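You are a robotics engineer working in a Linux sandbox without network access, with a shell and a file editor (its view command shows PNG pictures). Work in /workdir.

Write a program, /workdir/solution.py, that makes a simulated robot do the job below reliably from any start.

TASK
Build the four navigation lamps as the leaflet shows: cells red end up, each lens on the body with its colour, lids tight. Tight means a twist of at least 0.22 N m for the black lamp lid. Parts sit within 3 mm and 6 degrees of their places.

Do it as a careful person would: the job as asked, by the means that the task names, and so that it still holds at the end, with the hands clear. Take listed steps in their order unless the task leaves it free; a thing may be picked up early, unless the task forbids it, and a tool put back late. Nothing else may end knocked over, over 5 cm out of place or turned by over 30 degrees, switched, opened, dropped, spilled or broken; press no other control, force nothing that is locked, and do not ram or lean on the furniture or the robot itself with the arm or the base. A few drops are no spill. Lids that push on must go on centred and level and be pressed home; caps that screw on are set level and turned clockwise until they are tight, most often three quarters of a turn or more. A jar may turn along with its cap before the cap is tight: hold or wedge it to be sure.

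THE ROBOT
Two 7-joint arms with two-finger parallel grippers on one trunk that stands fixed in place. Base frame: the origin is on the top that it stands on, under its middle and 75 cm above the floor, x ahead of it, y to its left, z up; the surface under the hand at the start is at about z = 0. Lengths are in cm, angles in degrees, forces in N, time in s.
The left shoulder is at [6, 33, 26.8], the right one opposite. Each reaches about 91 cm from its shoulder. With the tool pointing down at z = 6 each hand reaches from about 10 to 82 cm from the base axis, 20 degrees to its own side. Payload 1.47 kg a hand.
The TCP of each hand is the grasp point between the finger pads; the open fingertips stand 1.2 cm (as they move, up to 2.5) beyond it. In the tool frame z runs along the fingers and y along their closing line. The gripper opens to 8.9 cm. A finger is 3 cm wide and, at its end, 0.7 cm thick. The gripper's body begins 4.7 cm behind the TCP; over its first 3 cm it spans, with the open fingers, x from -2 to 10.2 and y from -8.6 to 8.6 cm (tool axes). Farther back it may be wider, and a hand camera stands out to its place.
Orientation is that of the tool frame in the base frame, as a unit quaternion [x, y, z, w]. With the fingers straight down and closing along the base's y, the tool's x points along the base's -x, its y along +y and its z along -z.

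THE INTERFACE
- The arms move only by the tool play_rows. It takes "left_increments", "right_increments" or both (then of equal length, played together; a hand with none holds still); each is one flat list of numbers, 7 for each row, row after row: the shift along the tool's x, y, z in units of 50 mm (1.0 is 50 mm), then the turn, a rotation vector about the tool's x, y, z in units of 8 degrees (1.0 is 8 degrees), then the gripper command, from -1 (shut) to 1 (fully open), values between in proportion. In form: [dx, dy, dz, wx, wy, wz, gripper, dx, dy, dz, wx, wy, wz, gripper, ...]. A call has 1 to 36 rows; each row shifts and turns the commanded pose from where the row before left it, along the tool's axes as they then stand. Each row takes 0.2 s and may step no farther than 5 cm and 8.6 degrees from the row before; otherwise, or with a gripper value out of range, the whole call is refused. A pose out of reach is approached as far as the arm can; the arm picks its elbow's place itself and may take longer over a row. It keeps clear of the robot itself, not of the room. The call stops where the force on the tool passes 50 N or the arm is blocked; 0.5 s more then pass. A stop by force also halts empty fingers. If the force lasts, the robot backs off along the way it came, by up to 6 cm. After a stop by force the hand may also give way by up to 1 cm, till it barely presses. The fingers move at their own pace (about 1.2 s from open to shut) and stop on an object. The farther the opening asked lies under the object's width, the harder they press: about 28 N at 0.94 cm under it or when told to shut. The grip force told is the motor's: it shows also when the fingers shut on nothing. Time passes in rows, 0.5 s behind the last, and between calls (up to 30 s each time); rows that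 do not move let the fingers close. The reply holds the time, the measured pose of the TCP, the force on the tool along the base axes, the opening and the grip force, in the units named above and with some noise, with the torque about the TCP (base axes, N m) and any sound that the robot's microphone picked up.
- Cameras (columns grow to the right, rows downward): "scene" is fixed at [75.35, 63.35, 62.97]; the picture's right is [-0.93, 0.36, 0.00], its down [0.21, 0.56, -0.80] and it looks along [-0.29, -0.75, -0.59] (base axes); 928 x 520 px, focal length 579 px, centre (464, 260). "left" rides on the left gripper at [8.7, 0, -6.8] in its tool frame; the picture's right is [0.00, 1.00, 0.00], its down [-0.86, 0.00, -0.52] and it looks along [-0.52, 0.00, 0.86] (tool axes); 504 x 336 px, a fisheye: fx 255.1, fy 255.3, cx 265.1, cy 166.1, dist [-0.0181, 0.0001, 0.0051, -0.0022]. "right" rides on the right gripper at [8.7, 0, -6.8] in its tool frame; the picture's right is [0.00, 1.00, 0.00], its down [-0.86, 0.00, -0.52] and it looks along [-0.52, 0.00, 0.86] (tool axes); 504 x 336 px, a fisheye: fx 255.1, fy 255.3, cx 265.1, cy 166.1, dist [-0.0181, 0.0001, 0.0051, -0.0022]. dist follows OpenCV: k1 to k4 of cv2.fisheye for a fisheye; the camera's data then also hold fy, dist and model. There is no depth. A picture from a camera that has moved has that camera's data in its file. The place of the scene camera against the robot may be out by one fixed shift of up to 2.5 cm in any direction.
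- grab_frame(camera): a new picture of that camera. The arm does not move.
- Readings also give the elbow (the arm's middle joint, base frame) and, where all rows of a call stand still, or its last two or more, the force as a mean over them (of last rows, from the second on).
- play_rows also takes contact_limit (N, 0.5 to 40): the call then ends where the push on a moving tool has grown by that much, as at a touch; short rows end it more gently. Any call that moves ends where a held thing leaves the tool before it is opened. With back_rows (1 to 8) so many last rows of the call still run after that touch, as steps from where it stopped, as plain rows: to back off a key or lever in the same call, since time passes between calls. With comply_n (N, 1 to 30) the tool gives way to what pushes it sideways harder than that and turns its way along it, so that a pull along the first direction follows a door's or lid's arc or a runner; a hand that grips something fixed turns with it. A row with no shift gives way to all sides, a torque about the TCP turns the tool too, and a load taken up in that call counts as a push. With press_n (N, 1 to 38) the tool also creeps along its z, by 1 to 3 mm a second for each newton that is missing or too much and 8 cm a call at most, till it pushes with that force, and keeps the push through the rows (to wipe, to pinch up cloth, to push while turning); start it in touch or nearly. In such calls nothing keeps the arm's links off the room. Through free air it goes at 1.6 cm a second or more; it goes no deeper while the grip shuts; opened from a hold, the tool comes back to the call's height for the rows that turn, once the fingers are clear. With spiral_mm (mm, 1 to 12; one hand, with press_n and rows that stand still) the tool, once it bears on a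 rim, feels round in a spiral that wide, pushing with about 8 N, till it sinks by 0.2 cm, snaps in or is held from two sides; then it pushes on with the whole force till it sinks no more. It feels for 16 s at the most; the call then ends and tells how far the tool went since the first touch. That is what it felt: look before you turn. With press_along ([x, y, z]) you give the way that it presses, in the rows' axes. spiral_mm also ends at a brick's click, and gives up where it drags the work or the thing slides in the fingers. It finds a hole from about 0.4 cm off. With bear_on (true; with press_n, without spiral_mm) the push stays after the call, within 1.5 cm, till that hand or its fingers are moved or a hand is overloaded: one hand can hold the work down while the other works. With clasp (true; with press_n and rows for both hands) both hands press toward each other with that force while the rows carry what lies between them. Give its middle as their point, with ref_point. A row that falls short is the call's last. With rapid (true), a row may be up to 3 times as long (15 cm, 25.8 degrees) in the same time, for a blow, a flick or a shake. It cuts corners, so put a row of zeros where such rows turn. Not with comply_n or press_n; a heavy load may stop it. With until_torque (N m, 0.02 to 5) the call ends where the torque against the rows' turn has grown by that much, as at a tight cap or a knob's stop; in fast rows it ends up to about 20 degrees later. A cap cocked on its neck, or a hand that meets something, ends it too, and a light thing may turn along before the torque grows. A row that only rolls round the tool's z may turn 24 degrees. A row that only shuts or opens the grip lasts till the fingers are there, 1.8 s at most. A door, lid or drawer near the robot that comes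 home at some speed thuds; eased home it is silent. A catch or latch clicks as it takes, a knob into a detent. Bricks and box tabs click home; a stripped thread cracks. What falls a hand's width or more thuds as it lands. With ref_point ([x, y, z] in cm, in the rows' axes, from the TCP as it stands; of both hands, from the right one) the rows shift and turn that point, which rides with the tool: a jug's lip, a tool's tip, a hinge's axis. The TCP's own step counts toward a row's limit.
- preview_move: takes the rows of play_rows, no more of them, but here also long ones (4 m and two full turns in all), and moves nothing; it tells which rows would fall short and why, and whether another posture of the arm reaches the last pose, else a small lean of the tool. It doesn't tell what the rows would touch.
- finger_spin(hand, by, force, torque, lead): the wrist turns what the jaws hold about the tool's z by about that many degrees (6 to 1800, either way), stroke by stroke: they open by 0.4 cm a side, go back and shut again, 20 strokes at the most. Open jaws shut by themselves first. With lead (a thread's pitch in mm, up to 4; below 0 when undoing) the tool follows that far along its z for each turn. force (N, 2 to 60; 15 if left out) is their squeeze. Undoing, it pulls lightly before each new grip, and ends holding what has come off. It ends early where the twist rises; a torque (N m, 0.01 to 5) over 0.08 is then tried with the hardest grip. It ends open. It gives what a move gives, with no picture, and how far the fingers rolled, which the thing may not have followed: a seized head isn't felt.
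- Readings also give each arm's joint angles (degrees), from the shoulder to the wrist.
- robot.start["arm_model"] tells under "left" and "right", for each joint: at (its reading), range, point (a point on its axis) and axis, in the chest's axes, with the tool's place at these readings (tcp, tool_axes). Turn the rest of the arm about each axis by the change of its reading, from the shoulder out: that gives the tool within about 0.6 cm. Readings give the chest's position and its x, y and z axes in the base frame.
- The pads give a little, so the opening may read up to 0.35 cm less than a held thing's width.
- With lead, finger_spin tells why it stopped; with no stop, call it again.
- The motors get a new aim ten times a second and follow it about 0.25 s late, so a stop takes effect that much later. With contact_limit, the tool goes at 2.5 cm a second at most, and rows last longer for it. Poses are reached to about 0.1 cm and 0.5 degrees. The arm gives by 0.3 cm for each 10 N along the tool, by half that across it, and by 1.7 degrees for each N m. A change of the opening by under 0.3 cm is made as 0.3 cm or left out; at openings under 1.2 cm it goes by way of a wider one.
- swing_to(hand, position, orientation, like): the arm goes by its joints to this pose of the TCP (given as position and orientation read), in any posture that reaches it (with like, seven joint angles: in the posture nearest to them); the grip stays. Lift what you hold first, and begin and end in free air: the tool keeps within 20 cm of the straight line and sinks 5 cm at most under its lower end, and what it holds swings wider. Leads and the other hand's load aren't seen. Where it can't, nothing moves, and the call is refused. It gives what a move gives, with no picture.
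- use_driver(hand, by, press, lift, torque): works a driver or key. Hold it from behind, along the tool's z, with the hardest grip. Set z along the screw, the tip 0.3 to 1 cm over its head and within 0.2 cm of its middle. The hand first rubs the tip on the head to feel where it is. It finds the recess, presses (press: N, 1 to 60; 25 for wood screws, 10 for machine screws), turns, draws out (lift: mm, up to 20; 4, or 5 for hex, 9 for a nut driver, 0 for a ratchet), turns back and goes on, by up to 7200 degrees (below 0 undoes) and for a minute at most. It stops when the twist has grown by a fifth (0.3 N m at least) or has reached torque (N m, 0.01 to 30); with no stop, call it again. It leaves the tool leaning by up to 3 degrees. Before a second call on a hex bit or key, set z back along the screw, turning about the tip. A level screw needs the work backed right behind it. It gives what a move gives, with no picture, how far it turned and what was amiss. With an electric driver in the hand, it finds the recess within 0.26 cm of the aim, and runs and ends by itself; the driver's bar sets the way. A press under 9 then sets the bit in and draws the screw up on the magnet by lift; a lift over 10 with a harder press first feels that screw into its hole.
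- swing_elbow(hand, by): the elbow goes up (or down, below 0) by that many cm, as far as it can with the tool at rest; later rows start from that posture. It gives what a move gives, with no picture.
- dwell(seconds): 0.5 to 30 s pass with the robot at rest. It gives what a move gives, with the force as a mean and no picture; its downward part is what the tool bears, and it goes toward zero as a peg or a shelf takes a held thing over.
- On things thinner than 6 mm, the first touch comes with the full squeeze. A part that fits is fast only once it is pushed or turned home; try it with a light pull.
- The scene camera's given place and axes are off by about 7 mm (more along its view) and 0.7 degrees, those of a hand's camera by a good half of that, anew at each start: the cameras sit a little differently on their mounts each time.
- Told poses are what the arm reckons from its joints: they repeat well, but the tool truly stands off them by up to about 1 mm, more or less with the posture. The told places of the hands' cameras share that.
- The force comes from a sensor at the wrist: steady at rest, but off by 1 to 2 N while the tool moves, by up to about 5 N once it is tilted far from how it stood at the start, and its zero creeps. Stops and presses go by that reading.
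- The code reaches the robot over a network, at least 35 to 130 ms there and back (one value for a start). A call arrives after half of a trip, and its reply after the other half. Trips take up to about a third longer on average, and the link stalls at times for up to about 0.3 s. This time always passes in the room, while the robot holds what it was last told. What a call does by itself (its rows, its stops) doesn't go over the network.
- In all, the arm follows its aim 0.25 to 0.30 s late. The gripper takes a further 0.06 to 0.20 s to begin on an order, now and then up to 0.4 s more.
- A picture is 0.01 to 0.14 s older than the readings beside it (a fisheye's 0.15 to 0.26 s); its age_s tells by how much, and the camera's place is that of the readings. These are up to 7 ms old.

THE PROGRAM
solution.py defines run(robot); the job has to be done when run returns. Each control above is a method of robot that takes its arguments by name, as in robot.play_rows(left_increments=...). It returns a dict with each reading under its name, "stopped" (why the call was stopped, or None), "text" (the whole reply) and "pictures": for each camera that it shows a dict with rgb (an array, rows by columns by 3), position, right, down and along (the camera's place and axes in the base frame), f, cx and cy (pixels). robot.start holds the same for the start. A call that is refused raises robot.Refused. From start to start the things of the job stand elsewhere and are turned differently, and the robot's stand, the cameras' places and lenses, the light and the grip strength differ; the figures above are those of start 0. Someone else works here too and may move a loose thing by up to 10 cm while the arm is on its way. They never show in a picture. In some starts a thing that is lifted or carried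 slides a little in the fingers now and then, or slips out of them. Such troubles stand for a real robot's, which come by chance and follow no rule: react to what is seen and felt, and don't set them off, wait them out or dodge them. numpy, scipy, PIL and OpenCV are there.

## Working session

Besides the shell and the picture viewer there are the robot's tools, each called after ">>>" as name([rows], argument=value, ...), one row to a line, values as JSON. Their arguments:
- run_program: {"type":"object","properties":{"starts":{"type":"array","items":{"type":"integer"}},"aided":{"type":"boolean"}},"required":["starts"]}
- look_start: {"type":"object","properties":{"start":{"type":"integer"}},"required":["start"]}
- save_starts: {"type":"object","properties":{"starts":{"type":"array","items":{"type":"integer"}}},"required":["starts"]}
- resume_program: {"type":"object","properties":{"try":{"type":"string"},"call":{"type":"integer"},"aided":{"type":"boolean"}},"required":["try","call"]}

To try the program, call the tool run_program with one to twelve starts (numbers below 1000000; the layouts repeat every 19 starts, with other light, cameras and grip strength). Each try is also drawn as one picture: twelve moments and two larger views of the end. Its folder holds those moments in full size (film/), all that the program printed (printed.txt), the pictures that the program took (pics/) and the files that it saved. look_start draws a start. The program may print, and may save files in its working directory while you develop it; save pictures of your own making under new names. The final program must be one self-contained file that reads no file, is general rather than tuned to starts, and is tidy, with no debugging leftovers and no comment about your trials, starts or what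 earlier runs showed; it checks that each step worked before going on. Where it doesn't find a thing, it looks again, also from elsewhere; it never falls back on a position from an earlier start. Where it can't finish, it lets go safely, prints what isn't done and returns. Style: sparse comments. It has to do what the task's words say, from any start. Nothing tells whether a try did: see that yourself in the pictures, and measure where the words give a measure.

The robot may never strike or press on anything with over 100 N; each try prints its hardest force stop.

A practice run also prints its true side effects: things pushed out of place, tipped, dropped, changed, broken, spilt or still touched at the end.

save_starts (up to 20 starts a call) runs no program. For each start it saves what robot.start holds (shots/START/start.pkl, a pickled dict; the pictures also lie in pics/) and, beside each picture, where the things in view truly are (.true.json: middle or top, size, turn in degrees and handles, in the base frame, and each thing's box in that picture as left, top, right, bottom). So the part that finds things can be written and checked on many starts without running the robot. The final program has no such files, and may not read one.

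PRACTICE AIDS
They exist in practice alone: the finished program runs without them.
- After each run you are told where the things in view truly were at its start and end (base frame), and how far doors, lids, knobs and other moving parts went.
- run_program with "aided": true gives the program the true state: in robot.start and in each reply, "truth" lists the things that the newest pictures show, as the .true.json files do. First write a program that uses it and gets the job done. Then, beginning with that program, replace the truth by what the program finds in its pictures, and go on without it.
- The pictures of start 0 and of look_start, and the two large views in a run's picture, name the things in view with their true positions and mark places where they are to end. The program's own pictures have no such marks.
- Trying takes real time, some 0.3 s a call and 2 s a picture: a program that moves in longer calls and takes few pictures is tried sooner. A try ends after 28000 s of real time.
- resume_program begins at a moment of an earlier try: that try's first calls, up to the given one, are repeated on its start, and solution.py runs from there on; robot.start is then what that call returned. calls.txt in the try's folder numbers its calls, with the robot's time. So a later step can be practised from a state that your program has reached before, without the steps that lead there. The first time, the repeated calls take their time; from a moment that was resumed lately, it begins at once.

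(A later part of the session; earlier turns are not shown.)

```bash
cd /workdir && sed -n 172,200p src/b_vision.py; cat src/b_world.py
```

```text
    """Searches across an outline for edges; gives the points, gains, offsets (px) and which were found."""
    if not line.shape[1]:
        return line[0], line[0], np.zeros(0), np.zeros(0, bool)
    uv, n, gain = normals(shot, line)
    steps = np.arange(-reach - 2.5, reach + 2.51, 0.5)
    profile = shot.sample(name, uv[:, None] + steps[:, None] * n[:, None])
    slope = 2 * gaussian_filter1d(profile, 1.4, axis=1, order=1, mode="nearest")
    slope = np.linalg.norm(slope, axis=2) if slope.ndim == 3 else slope * sign
    peak = (slope[:, 1:-1] >= slope[:, :-2]) & (slope[:, 1:-1] > slope[:, 2:]) & (np.abs(steps[1:-1]) <= reach)
    worth = np.where(peak, slope[:, 1:-1], 0) / (1 + (steps[1:-1] / reach) ** 2)
    i, k = np.arange(len(uv)), 1 + worth.argmax(1)
    a, b, c = slope[i, k - 1], slope[i, k], slope[i, k + 1]
    offset = steps[k] + 0.25 * np.clip((a - c) / np.minimum(a - 2 * b + c, -1e-6), -1, 1)
    return line[0], gain, offset, peak[i, k - 1] & (b > least)


def robust_step(rows, offsets, scale, prior, pull):
    """Least squares with outliers weighted down; prior holds the inverse spread of each unknown."""
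    step = np.zeros(rows.shape[1])
    for spread in (4 * scale, 2 * scale, scale, scale):
        w = 1 / (1 + ((offsets - rows @ step) / spread) ** 2) / max(1.0, 2 * scale) ** 2
        step = np.linalg.solve(rows.T @ (rows * w[:, None]) + np.diag(prior ** 2),
                               rows.T @ (w * offsets) + prior ** 2 * pull)
    return step


def solids_for(shot, solids, part):
    """Those solids that may hide the part in this picture."""
    way = unit(part.centre - shot.eye)


# ---------------------------------------------------------------- the bench

# The score at which a sighting is believed, and how much more it takes for a part in an odd pose.
SURE, ODD = 1.15, 0.25


def cells_of(points):
    index = np.round((points[..., :2] - GRID[0, 0, :2]) / STEP).astype(int)
    return np.clip(index[..., 0], 0, GRID.shape[0] - 1), np.clip(index[..., 1], 0, GRID.shape[1] - 1)


def disc(radius, step=STEP):
    span = np.arange(-int(radius / step), int(radius / step) + 1) * step
    return (np.hypot(span[:, None], span) <= radius + 1e-6).astype(np.uint8)


def filled(points):
    """The grid cells within the convex hull of the points."""
    mask = np.zeros(GRID.shape[:2], np.uint8)
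    cv2.fillConvexPoly(mask, cv2.convexHull(np.stack(cells_of(points)[::-1], -1).astype(np.int32)), 1)
    return mask > 0


def patches(mask, width, area):
    """The connected patches of a mask that are that wide and that large, largest first."""
    mask = cv2.morphologyEx(mask.astype(np.uint8), cv2.MORPH_OPEN, np.ones((int(width / STEP) | 1,) * 2, np.uint8))
    _, labels, stats, _ = cv2.connectedComponentsWithStats(mask)
    return [labels == i + 1 for i in np.argsort(-stats[1:, 4]) if stats[i + 1, 4] * STEP ** 2 > area]


def blobs(shots, name, z, radius, region, hollow=0.0, solids=(), sign=1):
    """Places at about that height where a disc or ring of a colour stands out, best first."""
    grid = GRID[::2, ::2] + z * UP
    views = np.array([shot.plan_view([name], grid, solids)[0] for shot in shots])
    mean = np.nansum(views, 0) / np.maximum((~np.isnan(views)).sum(0), 1)
    span = np.arange(-9, 10) * 2 * STEP
    r = np.hypot(span[:, None], span)
    inside = (r >= hollow) & (r <= radius + 0.05)
    outside = (r > radius + 0.3) & (r < radius + 1.5) | (r < hollow - 0.9)
    kernel = sign * (inside / inside.sum() - 0.9 * outside / outside.sum())
    match = cv2.filter2D(mean.astype(np.float32), -1, kernel) * region[::2, ::2]
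    best = (match == maximum_filter(match, 5)) & (match > 0.08)
    return grid[best][np.argsort(-match[best])], np.sort(match[best])[::-1]


def overlap(a, b):
    return b.distance(np.array([a.foot, a.centre, a.top])).min() < min(a.radius, a.height / 2) - 0.3


class Bench:
    """The table with its boards and leaflet, the rack and the loose parts."""

    def __init__(self, bases):
        self.bases, self.rack, self.parts, self.failures = bases, Rack(), [], []
        self.table = self.free = np.ones(GRID.shape[:2], bool)
        self.ground = np.zeros(GRID.shape[:2], np.float32)

    def solids(self, skip=None):
        return self.rack.solids() + [part for part in self.parts if part is not skip]

    def failures_at(self, part):
        return [grasp for grasp in self.failures if np.linalg.norm(grasp.part.centre - part.centre) < 1.2]

    def showing(self, shots, part):
        """The pictures with a free view of the part's middle, nearest first."""
        solids, free = self.solids(part), []
        for shot in shots:
            sight = part.centre + np.outer(np.linspace(0.1, 1, 40), shot.eye - part.centre)
            if (shot.sees(part.centre[None], solids_for(shot, solids, part))[0]
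                    and np.all(self.ground[cells_of(sight)] < np.maximum(sight[:, 2], 3))):
                free.append(shot)
        return sorted(free, key=lambda shot: np.linalg.norm(shot.eye - part.centre))

    def map_ground(self, shots):
        coarse = GRID[::2, ::2]
        views = np.array([shot.plan_view(["table"], coarse) + shot.plan_view(["table", "wood"], coarse + BOARD_TOP * UP)
                          for shot in shots])
        blue, beside, wood = (cv2.resize(m, GRID.shape[1::-1]) for m in np.nansum(views, 0).astype(np.float32))
        self.table = filled(GRID[np.any(patches(blue > 0.8, 1.5, 60), 0)])
        self.ground[:] = 0
        for board in patches(self.table & (wood > 0.6 + 3 * beside), 1.0, 120):
            self.ground[filled(cv2.boxPoints(cv2.minAreaRect(GRID[board][:, :2].astype(np.float32))))] = BOARD_TOP
        hidden = self.table & (blue < 0.5) & (self.ground == 0) & ~filled(self.rack.corners(1.5))
        for stand in patches(hidden & (GRID[..., 0] < self.rack.origin[0]), 7.0, 100):
            front = np.where(stand, GRID[..., 0], 0).max(0)
            self.ground = np.maximum(self.ground, np.clip(LEAFLET_SLOPE * (front - GRID[..., 0]), 0, LEAFLET_TOP),
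                                     dtype=np.float32)
        self.free = self.table & (self.ground <= BOARD_TOP)
        for base in self.bases:
            self.free &= np.linalg.norm(GRID[..., :2] - base[:2], axis=-1) > 10

    def map_holder(self, shots):
        """Raises the ground round the holes of the cell holder, full or empty."""
        cells = [part.centre for part in self.parts if part.kind == "cell" and part.foot[2] > 0.5 < part.axis[2]]
        spots, match = blobs(shots, "value", HOLDER_TOP, 0.7, self.free & (self.ground > 0), sign=-1)
        holes = [spot for spot, dark in zip(spots, match) if dark > 25 and all(s.distance(spot) > 1 for s in self.solids())]
        spots = np.array(cells + holes).reshape(-1, 3) * (1, 1, 0)
        steps = np.linalg.norm(spots[:, None] - spots, axis=2)
        spots = spots[(np.abs(steps - HOLDER_PITCH) < 0.45).sum(1) >= 2]
        if len(spots):
            centre, size, tilt = cv2.minAreaRect(spots[:, :2].astype(np.float32))
            self.ground[filled(cv2.boxPoints((centre, np.add(size, 2 * HOLDER_RIM), tilt)))] = HOLDER_TOP

    def guesses(self, shots, sample, odd, region):
        """For each promising place, the poses that a part may have there."""
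        name, radius, half = paint(sample), sample.radius, sample.height / 2
        lying = [heading(h) for h in range(0, 180 if sample.kind == "lens" else 360, 30)]
        if sample.kind == "cell":
            looks = [("red", 4.9, 0, 1.8, [UP])]
            if odd:
                looks = [("red", 1.3, 0, 1.8, lying), ("red", 3.2, 0, 1.8, lying), ("blue", 4.2, 0, -1.4, [-UP])]
        elif sample.kind == "lens":
            looks = [(name, 3.4, 0, 0, lying)] if odd else [(name, 5.1, 1.9, half, [UP])]
        else:
            looks = [(name, 1.4, 0, 0.3, [UP])]
            if odd:
                looks += [(name, 3.3, 0, 0.3, [UP]), (name, radius + 0.6, 0, 0, lying)]
        for name, z, hollow, offset, axes in looks:
            spots = blobs(shots, name, z, radius, self.free & region, hollow, self.solids() if odd else ())[0]
            clear = np.min([solid.distance(spots) for solid in self.solids()], 0) > 0.1
            yield [[sample.moved(spot - offset * axis, axis) for axis in axes] for spot in spots[clear]]

    def examine(self, guess, shots, solids):
        """How sure it is that there is such a part near the guess, and that part."""
        part, agree = locate(guess, shots, solids)
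        part = right_way(part, shots, solids)
        score, views = likeness(part, shots, solids)
        return (score + agree - 0.15 * len(self.failures_at(part))) * (views >= 2), part

    def spot_parts(self, shots, kind, colour, count, odd=False, region=True):
        """Adds up to that many parts that the pictures show standing, or on request in odd poses."""
        solids, found = self.solids(), []
        for places in self.guesses(shots, Part.make(kind, colour, (0, 0, 0)), odd, region):
            for poses in places[:count + 6]:
                near = self.showing(shots, poses[0])[:6]
                guess = max(poses, key=lambda g: likeness(g, near[:3], solids)[0])
                score, part = self.examine(guess, near, solids)
                if -0.5 < part.centre[2] - part.drop < HOLDER_TOP + 0.6:
                    found.append((score - ODD * (odd or part.axis[2] < 0.75), part))
        added = []
        for score, part in sorted(found, key=lambda f: -f[0]):
            if score > SURE and len(added) < count and not any(overlap(part, other) for other in solids + added):
                added.append(part)
        self.parts += added

    def spot_on_lamps(self, shots, kind, colour):
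        """Adds a part that has landed on a lamp or has stuck on its way in."""
        found = []
        for seat in self.rack.vacant(kind):
            home, solids = self.rack.seated(seat, colour), self.rack.around(seat) + self.parts
            near = [s for s in shots if np.linalg.norm(s.eye - home.centre) < 28 and s.sees(home.top[None])[0]]
            rises = np.arange(0, home.shape.entry - home.shape.seat + 0.5, 0.8)
            guess = max((home.moved(home.centre + rise * UP) for rise in rises), key=lambda g: likeness(g, near, solids)[0])
            found.append(self.examine(guess, near, solids))
        for score, part in sorted(found, key=lambda f: -f[0])[:1]:
            if score > SURE + ODD and not any(overlap(part, other) for other in self.solids() if isinstance(other, Part)
                                              and other.kind == kind):
                self.parts.append(part)

    def wanted(self):
        """Kind, colour and number of the parts that are neither in a lamp nor known to lie about."""
        known = [(p.kind, p.colour) for p in self.parts] + [(seat[0], c) for seat, c in self.rack.filled.items()]
        return [(kind, colour, count - known.count((kind, colour))) for kind, colour, count in STOCK
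                if count > known.count((kind, colour))]

    def spot_wanted(self, shots, region=True):
        for odd in (False, True):
            for kind, colour, count in self.wanted():
                self.spot_parts(shots, kind, colour, count, odd, region)
        for kind, colour, _ in self.wanted():
            self.spot_on_lamps(shots, kind, colour)

    def forget_gone(self, shots):
        """Drops the parts that the pictures show not to be where they were; gives them."""
        gone = []
        for part in self.parts:
            near = [s for s in self.showing(shots, part) if np.linalg.norm(s.eye - part.centre) < 34]
            score, views = likeness(part, near, self.solids(part))
            if views and score < 0.3:
                gone.append(part)
        self.parts = [part for part in self.parts if part not in gone]
        return gone


class Relief:
    """The heights of all that stands on the bench, each widened by several margins."""
    MARGINS = (0.0, 0.25, 0.6, 1.2)

    def __init__(self, bench, solids):
        tops = np.zeros_like(bench.ground)
        shapes = [bench.rack.corners() + PLATE_TOP * UP] + [solid.rims() for solid in solids]
        for points in sorted(shapes, key=lambda p: p[:, 2].max()):
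            tops[filled(points)] = points[:, 2].max()
        self.height = np.maximum(bench.ground, tops)
        self.layers = np.stack([cv2.dilate(self.height, disc(margin)) for margin in self.MARGINS], -1)

    def depth(self, pose, points):
        """For each margin, how deep the lowest of these points of the tool lies in the relief."""
        points = pose.at + points @ pose.axes.T
        return (self.layers[cells_of(points)] - points[:, 2:]).max(0)

    def crowding(self, arm, pose, opening):
        """A cost for how near the hand, and the wrist if it is low, come to things."""
        depth, wrist = self.depth(pose, hand_points(round(opening, 1))), arm.wrist(pose)
        if wrist[2] < 24:
            depth = np.maximum(depth, self.depth(Pose(wrist, DOWN), WRIST_BALL))
        return float(np.clip(depth[1:], 0, (0.8, 1.0, 1.0)) @ (40, 3, 1)) + HOPELESS * (depth[0] > 0.45)
```

```bash
cd /workdir && cat src/c_arm.py src/d_plan.py
```

```text
# ---------------------------------------------------------------- the arms

Pose = namedtuple("Pose", "at axes")
DOWN = np.diag([-1.0, 1.0, -1.0])
WIDE = 8.9
WRIST_BACK, WRIST_SIDE = 24.7, 7.6
WRIST_BALL = np.concatenate([9.5 * np.cos(t) * radials(UP, 36) + 8.0 * np.sin(t) * UP for t in np.linspace(0, 1.4, 7)])
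HOPELESS = 200.0
# Within these angles of the first joint, the shoulder's housing is turned away from the table's things.
FIRST_JOINT = {"left": (-70, 62), "right": (0, 95)}
ELBOW_ROOM = 42.0


def pointing_down(at, yaw, pitch=0.0):
    """At yaw 180 the camera is on the far side; a positive pitch leans the fingers toward it."""
    return Pose(np.array(at, float), turn(UP, yaw) @ DOWN @ turn((0, 1, 0), pitch))


def shifted(pose, by):
    return Pose(pose.at + by, pose.axes)


def at_height(pose, z):
    return shifted(pose, (z - pose.at[2]) * UP)


def wrapped(degrees):
    return (degrees + 180) % 360 - 180


def swing_and_yaw(axes):
    swing = tipping(-UP, axes[:, 2])
    flat = swing.T @ axes @ DOWN
    return cv2.Rodrigues(swing)[0].ravel(), np.degrees(np.arctan2(flat[1, 0], flat[0, 0]))


class Linkage:
    """The joints of one arm. It has one to spare, so the elbow can swivel while the tool stands still."""

    def __init__(self, model, first_range):
        self.points, self.axes, self.zero, self.tcp = (np.array(model[key]) for key in ("point", "axis", "at", "tcp"))
        self.first_range = first_range

    def lay_out(self, joints):
        """The Jacobian, the elbow's place, and how far it leans out of the upright plane through shoulder and wrist."""
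        spin, shift, points, axes = np.eye(3), np.zeros(3), [], []
        for point, axis, change in zip(self.points, self.axes, joints - self.zero):
            points.append(shift + spin @ point)
            axes.append(spin @ axis)
            step = turn(axes[-1], change)
            spin, shift = step @ spin, points[-1] + step @ (shift - points[-1])
        out, elbow = unit(points[5] - points[1]), points[3] - points[1]
        side = unit(np.cross(UP, out))
        lean = np.degrees(np.arctan2(elbow @ side, elbow @ np.cross(out, side)))
        return np.vstack([np.cross(axes, shift + spin @ self.tcp - points).T, np.transpose(axes)]), points[3], lean

    def discomfort(self, joints, poses):
        """A cost for following the poses from these joint angles, with the least motion as the arm does."""
        worst, (low, high) = 0.0, self.first_range
        for a, b in zip(poses, poses[1:]):
            step = np.r_[b.at - a.at, cv2.Rodrigues(b.axes @ a.axes.T)[0].ravel()]
            change = 0.0
            for _ in range(2):
                jacobian, elbow, lean = self.lay_out(joints + change / 2)
                change = np.degrees(jacobian.T @ np.linalg.solve(jacobian @ jacobian.T + 1e-3 * np.eye(6), step))
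            joints = joints + change
            excess = np.array([abs(lean) - 40, low - joints[0], joints[0] - high, abs(elbow[1]) - ELBOW_ROOM])
            worst = max(worst, abs(lean) / 20 + np.maximum(excess, 0) @ (0.1, 0.33, 0.33, 0.5))
        return worst

    @staticmethod
    def twin(joints):
        """The other setting of the shoulder that puts the elbow in the same place."""
        return np.r_[wrapped(joints[0] + 180), -joints[1], wrapped(joints[2] + 180), joints[3:]]

    def swivel(self, joints, sign, count):
        """Joint angles with the same pose of the tool, ever farther one way round."""
        way = sign * np.linalg.svd(self.lay_out(joints)[0])[2][-1]
        for _ in range(count):
            for _ in range(2):
                null = np.linalg.svd(self.lay_out(joints + 6 * way)[0])[2][-1]
                way = null * np.sign(null @ way)
            joints = joints + 12 * way
            yield joints


class Arm:
    def __init__(self, robot, side):
        self.robot, self.side, self.sign = robot, side, 1 if side == "left" else -1
        self.linkage = Linkage(robot.start["arm_model"][side], FIRST_JOINT[side])
        self.shoulder = self.linkage.points[1] + robot.start["chest position"]
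        self.camera, self.opening, self.held, self.taken_at = Camera(), WIDE, None, None
        self.read(robot.start)

    def read(self, reply, aim=None):
        """Takes the readings; the commanded pose is kept as long as the arm is seen to be there."""
        side = self.side
        self.pose = Pose(np.array(reply[side + "_position"], float),
                         Rotation.from_quat(reply[side + "_orientation"]).as_matrix())
        self.width, self.force = reply[side + "_gripper_width"], np.array(reply[side + "_contact_force"])
        self.joints = np.array(reply[side + "_joint angles"])
        self.stopped, self.reply = reply["stopped"], reply
        there = (aim is not None and not self.stopped and np.linalg.norm(aim.at - self.pose.at) < 0.3
                 and np.trace(aim.axes.T @ self.pose.axes) > 2.9988)
        self.aim = aim if there else self.pose
        return there

    @property
    def dropped(self):
        return "left the" in (self.stopped or "")

    def azimuth(self, pose):
        d = pose.at - WRIST_BACK * pose.axes[:, 2] - self.shoulder
        return np.degrees(np.arctan2(d[1], d[0]))

    def bearing(self, pose):
        """How far the wrist is rolled from the middle of its range, anticlockwise from above."""
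        return wrapped(swing_and_yaw(pose.axes)[1] - self.azimuth(pose) - 180)

    def facing(self, at, bearing=0.0, pitch=0.0):
        return pointing_down(at, self.azimuth(Pose(np.array(at, float), DOWN)) + 180 + bearing, pitch)

    def wrist(self, pose):
        along = pose.axes[:, 2]
        d = pose.at - WRIST_BACK * along - self.shoulder
        return self.shoulder + d - WRIST_SIDE * unit(d - (d @ along) * along)

    def stretch(self, pose):
        """A cost that grows as the wrist gets too near to the shoulder or too far from it."""
        reach = np.linalg.norm(self.wrist(pose) - self.shoulder)
        return max(reach - 60, 0) + max(20 - reach, 0) + HOPELESS * (not 13.5 < reach < 64.0)

    def strain(self, pose):
        roll = abs(self.bearing(pose))
        return self.stretch(pose) + roll / 200 + max(roll - 115, 0) / 10 + HOPELESS * (roll > 160)

    def postures(self, goals):
        """The postures to swivel through so as to pass the goals in comfort; none if the present one will do."""
        poses, ways = self.path(goals, 8.0, 20.0), []
        now = self.linkage.discomfort(self.joints, poses)
        if now < 2.2:
            return []
        for sign in (-1, 1):
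            track = list(self.linkage.swivel(self.joints, sign, 20))
            ways += [(self.linkage.discomfort(track[i], poses) + i / 20, track[i::-3][::-1]) for i in range(1, 20, 2)]
            if abs(self.joints[1]) < 45:
                track = list(self.linkage.swivel(self.linkage.twin(self.joints), sign, 14))
                ways += [(self.linkage.discomfort(joints, poses) + 1.0, [joints]) for joints in track[::2]]
        cost, way = min(ways, key=lambda w: w[0])
        return way if cost < now - 0.6 else []

    def swing(self, joints):
        pose = dict(position=self.aim.at.tolist(), orientation=Rotation.from_matrix(self.aim.axes).as_quat().tolist())
        try:
            self.read(self.robot.swing_to(hand=self.side, like=joints.tolist(), **pose), self.aim)
        except self.robot.Refused:
            pass

    def path(self, goals, step=4.8, roll=8.2):
        """Poses in steps along straight lines through the goals, rolling within the wrist's range."""
        poses = [self.aim]
        bearing = self.sign * self.joints[6]
        bearing += wrapped(self.bearing(self.aim) - bearing)
        for goal in goals:
            start = poses[-1]
            (swing, yaw), end = swing_and_yaw(start.axes), swing_and_yaw(goal.axes)[0]
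            spin = self.bearing(goal) - bearing + wrapped(self.azimuth(goal) - self.azimuth(start))
            bearing = self.bearing(goal)
            turning = np.hypot(1.1 * abs(spin), np.degrees(np.linalg.norm(end - swing)))
            turning += 0.5 * abs(spin) * min(np.linalg.norm(np.cross(swing, end)), 1.0)
            count = int(max(np.linalg.norm(goal.at - start.at) / step, turning / roll)) + 1
            for t in np.arange(1, count + 1) / count:
                axes = cv2.Rodrigues(swing + t * (end - swing))[0] @ turn(UP, yaw + t * spin) @ DOWN
                poses.append(Pose(start.at + t * (goal.at - start.at), axes))
        return poses

    def row(self, shift=(0, 0, 0), spin=(0, 0, 0)):
        grip = np.clip(self.opening / 4.46 - 1, -1, 1)
        return [float(v) for v in (*np.divide(shift, 5), *np.divide(spin, 8), grip)]

    def rows(self, poses):
        return [self.row((b.at - a.at) @ a.axes, np.degrees(Rotation.from_matrix(a.axes.T @ b.axes).as_rotvec()))
                for a, b in zip(poses, poses[1:])]

    def play(self, rows, aim=None, **options):
        return self.read(self.robot.play_rows(**{self.side + "_increments": sum(rows, [])}, **options), aim)

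    def go(self, *goals, step=4.8, rest=0, **options):
        """Moves through the goals; tells whether it got there."""
        poses = self.path(goals, step)
        poses += poses[-1:] * rest
        for i in range(0, len(poses) - 1, 36):
            there = self.play(self.rows(poses[i:i + 37]), poses[i:i + 37][-1], **options)
            if self.stopped:
                break
        return there

    def roll(self, by):
        """Turns the downward hand quickly, anticlockwise from above."""
        count = int(abs(by) / 23) + 1
        self.play([self.row(spin=(0, 0, -by / count))] * count, Pose(self.aim.at, turn(UP, by) @ self.aim.axes))

    def reaches(self, *goals):
        rows = self.rows(self.path(goals, 25.0, 40.0))
        try:
            return "every row is in reach" in self.robot.preview_move(**{self.side + "_increments": sum(rows, [])})
        except self.robot.Refused:
            return False

    def grip(self, opening):
        self.opening = opening
        self.play([self.row()], self.aim)

    def look(self):
        shot = Shot(self.robot.grab_frame(camera=self.side)["pictures"][self.side], self.camera, self.pose, self.width)
        shot.load = self.held and self.held.to_world(self.pose)
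        return shot


# ---------------------------------------------------------------- planning

# slack: how far above the pose the fingers may come to rest on something and still be shut.
Grasp = namedtuple("Grasp", "arm part pose opening slack")
CRUISE = 12.6
DETOUR = 12.0
MOST_LEAN = {"cell": 7.0, "ring": 26.0, "lens": 26.0, "lid": 3.5}


def cheapest_first(options, extra):
    """Yields (cost, option) in order; extra gives the share of the cost that is slow to reckon."""
    heap = [(cost, i, False, option) for i, (cost, option) in enumerate(options) if cost < HOPELESS]
    heapq.heapify(heap)
    while heap:
        cost, i, whole, option = heapq.heappop(heap)
        if not whole:
            heapq.heappush(heap, (cost + extra(option), i, True, option))
        elif cost < HOPELESS:
            yield cost, option


def frame_of(part):
    """The direction from which a part is taken, the point to pinch, and the room below that point."""
    shape = part.shape
    if not part.lies:
        top = part.axis * np.sign(part.axis[2])
        return top, part.centre + top * (shape.height - shape.bite) / 2, shape.height - shape.bite / 2 - 0.24
    top = unit(UP - part.axis[2] * part.axis)
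    return top, part.centre + part.axis * max(shape.height / 2 - 1.2, 0), shape.radius - 0.2


def grasp_pose(part, yaw, pitch, slide):
    top, pinch, room = frame_of(part)
    axes = tipping(UP, top) @ pointing_down(pinch, yaw, pitch).axes
    pinch = pinch + slide * (part.axis if part.lies else axes[:, 0])
    cos, sin, _ = heading(abs(pitch))
    bite = part.shape.bite / 2
    aside = 0.0 if room - 1.5 * sin > bite * cos else np.clip(pitch / 25, -1, 1)
    bite = min(bite, (room - (1.5 - abs(aside)) * sin) / cos)
    return Pose(pinch - axes @ (-aside, 0, fingertip(2 * part.radius) - bite), axes)


def approaches(part):
    """Yaw, pitch and offset along the pads for taking the part, each with a cost."""
    if part.lies:
        slides = (0, 1.1, -1.1) + (-2.3, -3.4) * (part.height > 4)
        for yaw in np.degrees(np.arctan2(part.axis[1], part.axis[0])) + np.array([0, 180]):
            yield from ((yaw, pitch, 0, 0) for pitch in (-35, 52, 60))
            for skew, pitch, slide in itertools.product((0, -16, 16), (0, -16, 16), slides):
                yield yaw + skew, pitch, slide, abs(skew) / 3 + abs(pitch) / 8 + abs(slide)
        return
    for yaw in range(0, 360, 15):
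        yield from ((yaw, 0, slide, 4 * abs(slide)) for slide in (0, -1.0, 1.0))
        if yaw % 30 == 0:
            yield from ((yaw, pitch, 0, abs(pitch) / 8) for pitch in (12, -12, 24, -24))
            yield from ((yaw, pitch, 0, 0) for pitch in (-35, 52, 60) if part.axis[2] < 0)


def lean_of(held):
    """The pitch of the tool at which the held part is upright."""
    return float(np.degrees(np.arctan2(held.axis[0], -held.axis[2])))


def resting_pitch(held):
    """The pitch at which to set the held part down, and by how many right angles it is then off upright."""
    lean = lean_of(held)
    return next((lean - 90 * tip, abs(tip)) for tip in (0, 1, -1, 2, -2) if -42 < lean - 90 * tip < 63)


def holding(held, foot, yaw):
    """The pose of the hand that has the held part above this point, upright if it can."""
    pitch, tip = resting_pitch(held)
    axes = pointing_down(foot, yaw, pitch).axes
    axis = axes @ held.axis
    axes = tipping(axis, axis * (1, 1, 0) if tip == 1 else (1 - tip) * UP) @ axes
    return Pose(foot + (held.radius if tip == 1 else held.height / 2) * UP - axes @ held.centre, axes)


def cruising(pose, held=None):
    """The pose raised till the fingers and their load clear the posts."""
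    low = -2.5 * pose.axes[2, 2] + 1.5 * abs(pose.axes[2, 0]) + 3.0 * abs(pose.axes[2, 1])
    if held:
        load = held.to_world(Pose(np.zeros(3), pose.axes))
        low = max(low, load.drop - load.centre[2])
    return at_height(pose, max(CRUISE + low, pose.at[2]))


def seat_point(rack, seat):
    return rack.spot(*seat[1:]) + SHAPES[seat[0]].seat * UP


def fits_directly(held):
    centred = held.kind != "lid" or abs(held.centre[0]) < 0.5
    return centred and abs(lean_of(held)) < MOST_LEAN[held.kind]


def grasps(bench, arms, parts, seat, relief=None):
    """Ways to take one of the parts with a view to that seat, cheapest first."""
    options, reliefs, target = [], {}, seat_point(bench.rack, seat)
    for part in parts:
        for yaw, pitch, slide, cost in approaches(part):
            pose = grasp_pose(part, yaw, pitch, slide)
            held = part.to_tool(pose)
            gaps = (1.8,) if abs(held.axis[1]) > 0.1 else (1.8, 0.9)
            slacks = (0,) if pitch else (0, 0.85 if part.lies else 0.6)
            for arm in arms:
                onward = DETOUR * (1 + 1.5 * resting_pitch(held)[1])
                if fits_directly(held):
                    there = arm.azimuth(Pose(target, DOWN)) + (180 if pitch >= 0 else 0)
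                    onward = min(onward, arm.stretch(cruising(holding(held, target, there), held)))
                total = cost + onward + arm.strain(pose) + max(arm.stretch(cruising(pose, held)) - arm.stretch(pose), 0)
                total += 6 * abs(pose.axes[2, 1]) + 1.5 * (arm is not arms[0])
                options += [(total + 2 * (gap < 1) + 10 * (slack > 0), Grasp(arm, part, pose, 2 * part.radius + gap, slack))
                            for gap in gaps for slack in slacks]

    def hindrance(grasp):
        arm, part, pose, opening, slack = grasp
        if part not in reliefs:
            reliefs[part] = relief or Relief(bench, bench.solids(part))
        repeats = sum(20 * (old.pose.axes[:, 1] @ pose.axes[:, 1]) ** 4 + 4 * (old.arm is arm)
                      + 4 * (np.trace(old.pose.axes.T @ pose.axes) > 2.9) for old in bench.failures_at(part) if slack < old.slack)
        return reliefs[part].crowding(arm, shifted(pose, slack * UP), opening) + 50 * np.tanh(repeats / 50)

    return cheapest_first(options, hindrance)


def seatings(bench, arm, seat):
    """Yaws at which the arm may put its load into that seat, best first."""
    rack, held, foot = bench.rack, arm.held, seat_point(bench.rack, seat)
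    if not fits_directly(held):
        return iter(())
    relief = Relief(bench, [s for s in bench.solids() if np.linalg.norm((s.centre - rack.spot(seat[1]))[:2]) > 2])
    now, options = arm.bearing(arm.aim), []
    for yaw in (rack.yaw, rack.yaw + 180) if held.kind == "cell" else range(0, 360, 15):
        pose = cruising(holding(held, foot, yaw), held)
        if held.kind == "lid":
            options.append((arm.stretch(pose) + abs(arm.bearing(pose) - 130) / 30 + HOPELESS * (arm.bearing(pose) > 145), yaw))
        else:
            options.append((arm.strain(pose) + abs(arm.bearing(pose) - now) / 200, yaw))
    ranked = cheapest_first(options, lambda yaw: relief.crowding(arm, holding(held, foot, yaw), 2 * held.radius + 1.4))
    return (yaw for cost, yaw in ranked if cost < 2 * DETOUR)


def resting_places(bench, arm, arms, seat):
    """Poses in which to set the load down on a free, level spot, so as to take it better from there."""
    held, relief = arm.held, Relief(bench, bench.solids())
    size = max(held.radius, held.height / 2 * (resting_pitch(held)[1] == 1))
    ground = bench.ground
    level = cv2.dilate(relief.height, disc(size + 1.5)) - cv2.erode(ground, disc(size + 1.5)) < 0.05
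    roomy = cv2.dilate(relief.height, disc(size + 3.5)) < PLATE_TOP + 0.3
    inland = cv2.erode(bench.free.astype(np.uint8), disc(size + 4.0), borderValue=0) > 0
    spots = (GRID + ground[..., None] * UP)[::8, ::8][(level & roomy & inland)[::8, ::8]]
    target = seat_point(bench.rack, seat)
    taker = min(arms, key=lambda a: a.stretch(cruising(Pose(target, DOWN))))
    if arm.stretch(Pose(target * (1, 1, 0) + 19 * UP, DOWN)) < 4:
        taker = arm

    def awkwardness(spot):
        hand = Pose(spot + 12 * UP, DOWN)
        return arm.stretch(hand) + taker.stretch(hand) + (np.linalg.norm(spot - arm.aim.at) + np.linalg.norm(spot - target)) / 20

    options = []
    for spot in sorted(spots, key=awkwardness)[:60]:
        for yaw in range(0, 360, 30):
            pose = holding(held, spot, yaw)
            options.append((awkwardness(spot) + arm.strain(pose) + arm.stretch(cruising(pose, held)), pose))

    def onward(pose):
        part = held.to_world(pose)
        cost = relief.crowding(arm, shifted(pose, abs(pose.axes[2, 0]) * 1.2 * UP), 2 * held.radius + 1.4)
        if part.lies and cost < DETOUR:
            cost += next(grasps(bench, [arm], [part], seat, relief), (HOPELESS,))[0] - DETOUR
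        return cost

    return (pose for _, pose in cheapest_first(options, onward))
```

```bash
cd /workdir && cat src/e_job.py
```

```text
# ---------------------------------------------------------------- the job

# Viewpoints of the left hand (x, y, z, yaw, pitch); the right hand takes their mirror images.
SURVEY = ((38, 40, 26, 180, 0), (34, 32, 26, 110, 10), (54, 42, 25, -100, 10), (64, 32, 23, 180, 10),
          (58, 20, 25, 90, 10), (44, 18, 25, 60, 0), (50, 6, 24, 170, 0))
LID_TORQUE = 0.36
# How far above its seat a part may be let go: cells and rings slide the rest, lids are screwed down.
LET_GO_ABOVE = {"cell": 1.6, "ring": 1.6, "lens": 0.22, "lid": 0.8}
# Offsets along the tool's x and y at which a part that bears on a rim is tried again.
NUDGES = ([0 * UP] * 2 + [0.14 * heading(way) for way in (0, 180, 60, 240, 120, 300)]
          + [0.28 * heading(way) for way in (0, 180, 45, 225, 135, 315, 90, 270)])


class GiveUp(Exception):
    pass


class Job:
    def __init__(self, robot):
        self.robot = robot
        self.arms = [Arm(robot, "right"), Arm(robot, "left")]
        self.bench = Bench([arm.shoulder for arm in self.arms])
        self.rack = self.bench.rack

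    # ---- getting about

    def use(self, arm):
        """The arm at work is the first of the two; the other one waits at its own side."""
        if arm is not self.arms[0]:
            self.park(self.arms[0])
            self.arms.reverse()

    def park(self, arm):
        self.travel(arm, arm.facing((40, 40 * arm.sign, 26)), rest=0)

    def route(self, arm, goal):
        """Waypoints up, across and down that keep the hand and its load above all on the way."""
        relief, points = Relief(self.bench, self.bench.solids()), hand_points(round(max(arm.opening, arm.width), 1))
        if arm.held:
            points = np.concatenate([points, arm.held.rims()])
        start, end = cruising(arm.aim, arm.held), cruising(goal, arm.held)
        for _ in range(3):
            across = arm.path([start, end], 2.5)[len(arm.path([start], 2.5)) - 1:]
            lack = max(relief.depth(pose, points)[-1] for pose in across) + 0.5
            if lack <= 0:
                break
            start, end = (at_height(p, max(p.at[2], min(start.at[2], end.at[2]) + lack + 1.0)) for p in (start, end))
        return [start] * (2 if start.at[2] > arm.aim.at[2] + 0.5 else 0) + [end] * (2 if end.at[2] > goal.at[2] + 0.5 else 0) + [goal]

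    def travel(self, arm, goal, rest=2, then=()):
        postures = arm.postures(self.route(arm, goal) + list(then))
        if postures:
            sag = 1.5 if np.abs(postures[0] - arm.joints).max() < 45 else 5.5
            arm.go(at_height(arm.aim, max(arm.aim.at[2], cruising(at_height(arm.aim, 0), arm.held).at[2] + sag)))
            for joints in postures:
                arm.swing(joints)
        arm.go(*self.route(arm, goal), rest=rest)
        if arm.stopped and not arm.dropped:
            arm.go(shifted(arm.aim, 4.0 * UP))
            arm.read(self.robot.swing_elbow(hand=arm.side, by=20))
            arm.go(*self.route(arm, at_height(goal, max(goal.at[2], arm.aim.at[2]))), goal, rest=rest)

    def view(self, arm, pose):
        self.travel(arm, pose)
        return arm.look()

    # ---- finding things

    def sweep(self, arm, twist=0):
        self.use(arm)
        arm.opening = WIDE
        return [self.view(arm, pointing_down((x, y * arm.sign, z), (yaw + twist) * arm.sign, pitch))
                for x, y, z, yaw, pitch in SURVEY]

    def calibrate(self, arm, shots):
        """Finds the rack, and on it the camera's colour cast and the error of its mount."""
        if self.rack.search(shots, known=self.rack.colours[0] is not None) < 0.4:
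            return []
        close = [self.view(arm, arm.facing(self.rack.origin + z * UP, bearing * arm.sign, pitch))
                 for bearing, z, pitch in ((110, 15.5, 0), (35, 17, 20), (-35, 16, -15), (-110, 15.5, 0))]
        self.rack.balance(close)
        if self.rack.fit(close + shots[-1:], (8, 6, 4, 3, 2, 1.5, 1.5), calibrate=True) < 0.7:
            arm.camera.__init__()
            return []
        self.rack.read_colours(close)
        return close

    def survey(self):
        self.park(self.arms[1])
        shots = []
        for arm in list(self.arms):
            for twist in (0, 25, -10):
                wide = self.sweep(arm, twist)
                close = self.calibrate(arm, wide)
                if close:
                    break
            else:
                raise GiveUp("the rack was not found")
            shots += wide + close
        self.bench.map_ground(shots)
        self.bench.spot_wanted(shots)
        self.bench.map_holder(shots)

    def look_round(self, arm, point):
        """Pictures of a place from three sides."""
        self.use(arm)
        arm.opening = WIDE
        span = GRID[self.bench.table][:, 1]
        point = np.array([np.clip(point[0], 34, 66), np.clip(point[1], span.min() + 14, span.max() - 14), 22.0])
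        while arm.stretch(Pose(point, DOWN)) > 1 and np.linalg.norm(point - arm.shoulder) > 40:
            point -= unit(point - arm.shoulder) * (1, 1, 0)
        first = np.sign(arm.bearing(arm.aim)) or 1
        poses = [arm.facing(point, bearing * first) for bearing in (110, 0, -110)]
        return [self.view(arm, shifted(pose, 2.0 * pose.axes[:, 0])) for pose in poses]

    def search_near(self, arm, point):
        shots = self.look_round(arm, point)
        if np.linalg.norm((point - self.rack.origin)[:2]) < 16:
            self.find_rack(arm, shots)
        self.bench.forget_gone(shots)
        self.bench.spot_wanted(shots, np.linalg.norm(GRID[..., :2] - point[:2], axis=-1) < 24)

    def search_all(self, twist):
        shots = [shot for arm in list(self.arms) for shot in self.sweep(arm, twist)]
        self.bench.forget_gone(shots)
        self.bench.spot_wanted(shots)

    def sight_rack(self, shots, reaches=(4, 2.5, 1.5, 1.5)):
        before = self.rack.origin, self.rack.yaw
        if self.rack.fit(shots, reaches) > 0.62:
            return True
        self.rack.origin, self.rack.yaw = before
        return False

    def find_rack(self, arm, shots):
        before = self.rack.origin, self.rack.yaw
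        for attempt in range(3):
            if self.sight_rack(shots):
                return
            if self.rack.search(shots, known=True) > 0.3 and self.sight_rack(shots, (8, 6, 4, 3, 2, 1.5)):
                return
            self.rack.origin, self.rack.yaw = before
            shots = shots[-3:] + [self.view(arm, arm.facing(before[0] * (1, 1, 0) + (-4, 0, 24 + attempt), bearing))
                                  for bearing in (-90 + 20 * attempt, 20 * attempt, 90)]
        raise GiveUp("the rack was lost from sight")

    # ---- handling

    def refine(self, part, shots):
        """The part's pose from fresh pictures, or None if it isn't there."""
        solids = self.bench.solids(part)
        new, agree = fit_part(part, shots, solids, fine=(3.0, 2.0, 1.5, 1.5), shift=0.3, tilt=5.0)
        if agree < 0.6:
            new, agree = locate(part, shots, solids)
        new = right_way(new, shots, solids)
        if agree < 0.45 or any(views and score < 0.25 for score, views in (likeness(new, [shot], solids) for shot in shots)):
            return None
        if angle(new.axis, UP) < 6:
            new = fit_part(new.moved(new.centre, UP), shots, solids, fine=(1.5, 1.5), tilt=0.01)[0]
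        part.centre, part.axis = new.centre, new.axis
        return part

    def close_up(self, grasp):
        """Pictures of the part from the side and from just above the grasp; none if the scene has changed."""
        arm, part, pose, arm.opening, _ = grasp
        side = -np.sign(arm.bearing(pose) - arm.bearing(arm.aim)) or 1
        side *= 1 if abs(arm.bearing(pose) + 70 * side) < 125 else -1
        aside = arm.facing(cruising(Pose(part.centre + 6 * UP, DOWN)).at, arm.bearing(pose) + 70 * side)
        if arm.stretch(aside) > 3.5:
            aside = cruising(Pose(pose.at + 4 * UP, turn(pose.axes[:, 2], -50 * side) @ pose.axes))
        first = self.view(arm, aside)
        gone = self.bench.forget_gone([first])
        if gone:
            self.search_near(arm, gone[0].centre)
            return []
        clear = Relief(self.bench, self.bench.solids()).depth(pose, hand_points(round(arm.opening, 1)))[-1] + 0.3
        return [first, self.view(arm, shifted(pose, max(frame_of(part)[1][2] + 6.5 - pose.at[2], clear) * UP))]

    def take(self, grasp):
        """Looks at the part, feels its way down, grips and lifts it; tells whether it is in the hand."""
        arm, part, pose, opening, slack = grasp
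        planned, shots = replace(part), self.close_up(grasp)
        if not shots:
            return False
        if not self.refine(part, shots):
            return self.lose(grasp)
        if np.linalg.norm(part.centre - planned.centre) > 0.6 or angle(part.axis, planned.axis) > 9:
            return False
        back, before, tilt = arm.aim, part.centre, tipping(planned.axis, part.axis)
        pose = Pose(part.centre + tilt @ (pose.at - planned.centre), tilt @ pose.axes)
        arm.go(at_height(pose, back.at[2] - 0.5), pose, step=0.5, rest=2, contact_limit=4)
        short = arm.pose.at - pose.at
        if short[2] > slack + 0.22 or np.linalg.norm(short[:2]) > 0.5:
            self.bench.failures.append(grasp._replace(slack=max(short[2] - 0.2, slack + 0.02)))
            arm.go(back)
            return False
        there = self.refine(part, shots + [arm.look()]) and np.linalg.norm(part.centre - before) < 0.35
        if there:
            arm.grip(0.0)
        if not (there and -0.5 < arm.width - 2 * part.radius < 0.3):
            arm.grip(opening)
            arm.go(back)
            return self.lose(grasp)
        held = part.to_tool(arm.pose)
        arm.held = held.moved(held.centre * (1, 0, 1), held.axis * (1, 0, 1))
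        self.bench.parts.remove(part)
        arm.taken_at = arm.pose
        arm.go(shifted(arm.aim, 2.5 * UP), step=1.5)
        return self.still_held(arm)

    def lose(self, grasp):
        self.bench.failures.append(grasp._replace(slack=np.inf))
        self.bench.parts.remove(grasp.part)
        self.search_near(grasp.arm, grasp.part.centre)
        return False

    def still_held(self, arm):
        if arm.width > 2 * arm.held.radius - 0.5 and not arm.dropped:
            return True
        where, arm.held = arm.pose.at, None
        arm.opening = 0.0
        arm.go(cruising(arm.aim))
        self.search_near(arm, where)
        return False

    def check_hold(self, arm, shot):
        """Measures how the load sits in the fingers; tells whether it has slid or swung there."""
        was, shot.load = shot.load, None
        now = shot.load = fit_load(was, shot, self.bench.solids())
        arm.held = now.to_tool(arm.pose)
        return np.linalg.norm(now.foot - was.foot) > 0.25 or angle(now.axis, was.axis) > 3

    def let_go(self, arm):
        arm.grip(2 * arm.held.radius + 1.3)
        part, arm.held = arm.held.to_world(arm.pose), None
        arm.go(shifted(arm.aim, 4.0 * UP), step=2.5, rest=2)
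        return part

    def set_down(self, arm, seat):
        """Puts the load on a free spot, or else back where it was, from where it can be taken anew."""
        places = itertools.islice(resting_places(self.bench, arm, self.arms, seat), 0, 60, 3)
        pose = next((p for p in places if arm.reaches(cruising(arm.aim, arm.held), cruising(p, arm.held), p)), arm.taken_at)
        foot, yaw = arm.held.to_world(pose), swing_and_yaw(pose.axes)[1]
        foot = foot.centre - foot.drop * UP
        self.travel(arm, shifted(pose, 2.5 * UP))
        if not self.still_held(arm):
            return
        if self.check_hold(arm, arm.look()):
            pose = holding(arm.held, foot, yaw)
            arm.go(shifted(pose, 2.0 * UP))
        arm.go(shifted(pose, -0.5 * UP), step=0.25, contact_limit=2.5)
        if self.still_held(arm):
            part = self.let_go(arm)
            self.bench.parts.append(part.moved(part.centre * (1, 1, 0) + (foot[2] + part.drop) * UP))

    def line_up(self, arm, seat):
        """Brings the load over its seat and measures both; gives the hand's yaw, or None if this grip won't do."""
        for attempt in range(5):
            for yaw in itertools.islice(seatings(self.bench, arm, seat), 3):
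                pose = holding(arm.held, seat_point(self.rack, seat), yaw)
                if arm.reaches(cruising(arm.aim, arm.held), cruising(pose, arm.held), pose):
                    break
            else:
                return None
            strokes = [arm.facing(pose.at, -150)] if seat[0] == "lid" else []
            self.travel(arm, cruising(pose, arm.held), then=[pose] + strokes)
            if not self.still_held(arm):
                return None
            shot, spot = arm.look(), seat_point(self.rack, seat)
            slid = self.check_hold(arm, shot)
            if not self.sight_rack([shot]):
                self.find_rack(arm, [shot])
            elif np.linalg.norm(seat_point(self.rack, seat) - spot) < 1.0 and (not slid or attempt > 1):
                return self.rack.yaw + 180 * round((yaw - self.rack.yaw) / 180) if seat[0] == "cell" else yaw
        return None

    def push_home(self, arm, pose):
        """Lowers the load gently to that pose, or till it touches."""
        above = shifted(pose, (arm.held.shape.entry - arm.held.shape.seat + 0.5) * UP)
        if arm.pose.at[2] < above.at[2]:
            arm.go(at_height(arm.aim, above.at[2]), step=1.0)
        arm.go(at_height(above, arm.aim.at[2]), above, step=0.5, rest=2, contact_limit=5)
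        if not arm.stopped:
            miss = (above.at - arm.pose.at) * (1, 1, 0)
            miss *= np.linalg.norm(miss) > 0.04
            arm.go(shifted(above, miss - 0.2 * UP), shifted(pose, miss - 0.2 * UP), step=0.35, contact_limit=5)

    def work_in(self, arm, seat, yaw):
        """Gets the load into its seat, trying next to the aim while it bears on a rim; tells whether it went in."""
        def is_in():
            return arm.held.to_world(arm.pose).foot[2] < seat_point(self.rack, seat)[2] + LET_GO_ABOVE[seat[0]]

        for nudge in NUDGES:
            pose = holding(arm.held, seat_point(self.rack, seat), yaw)
            self.push_home(arm, shifted(pose, turn(UP, yaw) @ nudge))
            if not self.still_held(arm):
                return False
            if not is_in():
                shot = arm.look()
                self.check_hold(arm, shot)
                self.sight_rack([shot])
            if is_in():
                return True
        arm.go(cruising(arm.aim, arm.held), step=2.0)
        return False

    def screw(self, arm, seat):
        """Turns the lid down in long strokes, then tightens it; tells whether it came tight on its thread."""
        lid, turned = SHAPES["lid"], 0.0
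        for stroke in range(3):
            start = arm.bearing(arm.pose)
            arm.play([arm.row(spin=(0, 0, 24))] * int((start + 150) / 24), press_n=2.5, until_torque=0.3)
            turned += start - arm.bearing(arm.pose)
            last = arm.stopped or stroke == 2
            arm.grip(2 * lid.radius + 1.0)
            rise = lid.height - lid.bite + fingertip(2 * lid.radius) + max(0.3 - turned / 3600, 0)
            arm.go(Pose(seat_point(self.rack, seat) + rise * UP, tipping(arm.aim.axes[:, 2], -UP) @ arm.aim.axes))
            arm.roll((70 if last else 140) - arm.bearing(arm.pose))
            if last:
                break
            arm.grip(0.0)
        for _ in range(2):
            arm.read(self.robot.finger_spin(hand=arm.side, by=max(1400 - turned, 400), force=30, torque=LID_TORQUE, lead=1.0))
            turned += arm.reply["fingers rolled"]
            tight = "torque asked" in (arm.stopped or "")
            if tight:
                break
        if tight and turned > 540:
            return True
        arm.read(self.robot.finger_spin(hand=arm.side, by=-min(turned, 1200) - 200, force=30, lead=-1.0))
        return False

    def confirm(self, arm, seat, part):
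        """Checks in pictures that the part sits in its seat; otherwise it counts as loose again."""
        shots, reaches = [arm.look()], (3.0, 2.0, 1.5)
        coarse, fine, least = (reaches, (), 0.3) if part.kind == "cell" else ((), reaches, 0.6)
        for bearing in (70, -70, None):
            self.sight_rack(shots)
            want, solids = self.rack.seated(seat, part.colour), self.rack.around(seat)
            got, agree = fit_part(want, shots, solids, coarse, fine, (0.05, 0.05, 0.2), 2.0)
            if agree >= least and np.linalg.norm(got.centre - want.centre) < 0.25 and angle(got.axis, UP) < 4:
                self.rack.filled[seat] = part.colour
                return
            if bearing:
                shots.append(self.view(arm, arm.facing(cruising(Pose(want.centre, DOWN)).at, bearing)))
        self.bench.spot_on_lamps(shots, part.kind, part.colour)
        if any(wanted[:2] == (part.kind, part.colour) for wanted in self.bench.wanted()):
            self.search_near(arm, want.centre)

    def insert(self, arm, seat):
        """Puts the load into its seat; it stays in the hand if that can't be done from this grip."""
        yaw = self.line_up(arm, seat)
        if yaw is None or not self.work_in(arm, seat, yaw):
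            return
        if seat[0] == "lid" and not self.screw(arm, seat):
            self.bench.parts.append(self.let_go(arm))
        else:
            self.confirm(arm, seat, self.let_go(arm))

    def fill(self, seat):
        kind, lamp, _ = seat
        colour = self.rack.colours[lamp] if kind == "lens" else None
        searches, self.bench.failures = 0, []
        for _ in range(20):
            parts = [part for part in self.bench.parts if part.kind == kind and colour in (None, part.colour)]
            parts = [part for part in parts if self.rack.bears(part)] or parts
            if not parts:
                if searches == 2:
                    return
                self.bench.failures *= not searches
                self.search_all(20 * searches)
                searches += 1
                continue
            for _, grasp in itertools.islice(grasps(self.bench, self.arms, parts, seat), 12):
                self.use(grasp.arm)
                if grasp.arm.reaches(cruising(grasp.arm.aim), cruising(grasp.pose), grasp.pose):
                    break
            else:
                return
            arm = grasp.arm
            if self.take(grasp):
                self.insert(arm, seat)
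                if arm.held:
                    self.set_down(arm, seat)
            if seat in self.rack.filled:
                return

    def seats(self, kind):
        """The vacant seats for a kind of part, those farthest from these parts first."""
        places = [part.centre for part in self.bench.parts if part.kind == kind] or [self.rack.origin]
        arm = min(self.arms, key=lambda a: np.linalg.norm(a.shoulder - np.mean(places, 0)))
        return sorted(self.rack.vacant(kind), key=lambda seat: -np.linalg.norm(self.rack.spot(*seat[1:]) - arm.shoulder))

    def build(self):
        self.survey()
        for kind in SHAPES:
            while seats := self.seats(kind):
                for seat in seats:
                    self.fill(seat)
                if len(self.seats(kind)) == len(seats):
                    raise GiveUp(f"a {kind} could not be fitted")

    def wind_up(self):
        arm = self.arms[0]
        if arm.held:
            self.set_down(arm, self.seats(arm.held.kind)[0])
        self.park(arm)

    def undone(self):
        return ", ".join(f"{len(self.rack.vacant(kind))} x {kind}" for kind in SHAPES if self.rack.vacant(kind))


def run(robot):
    job = Job(robot)
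    for stage in (job.build, job.wind_up):
        try:
            stage()
        except (GiveUp, robot.Refused) as reason:
            print("Stopped:", reason)
    print(f"Not fitted: {job.undone()}" if job.undone() else "All four lamps are built.")
```

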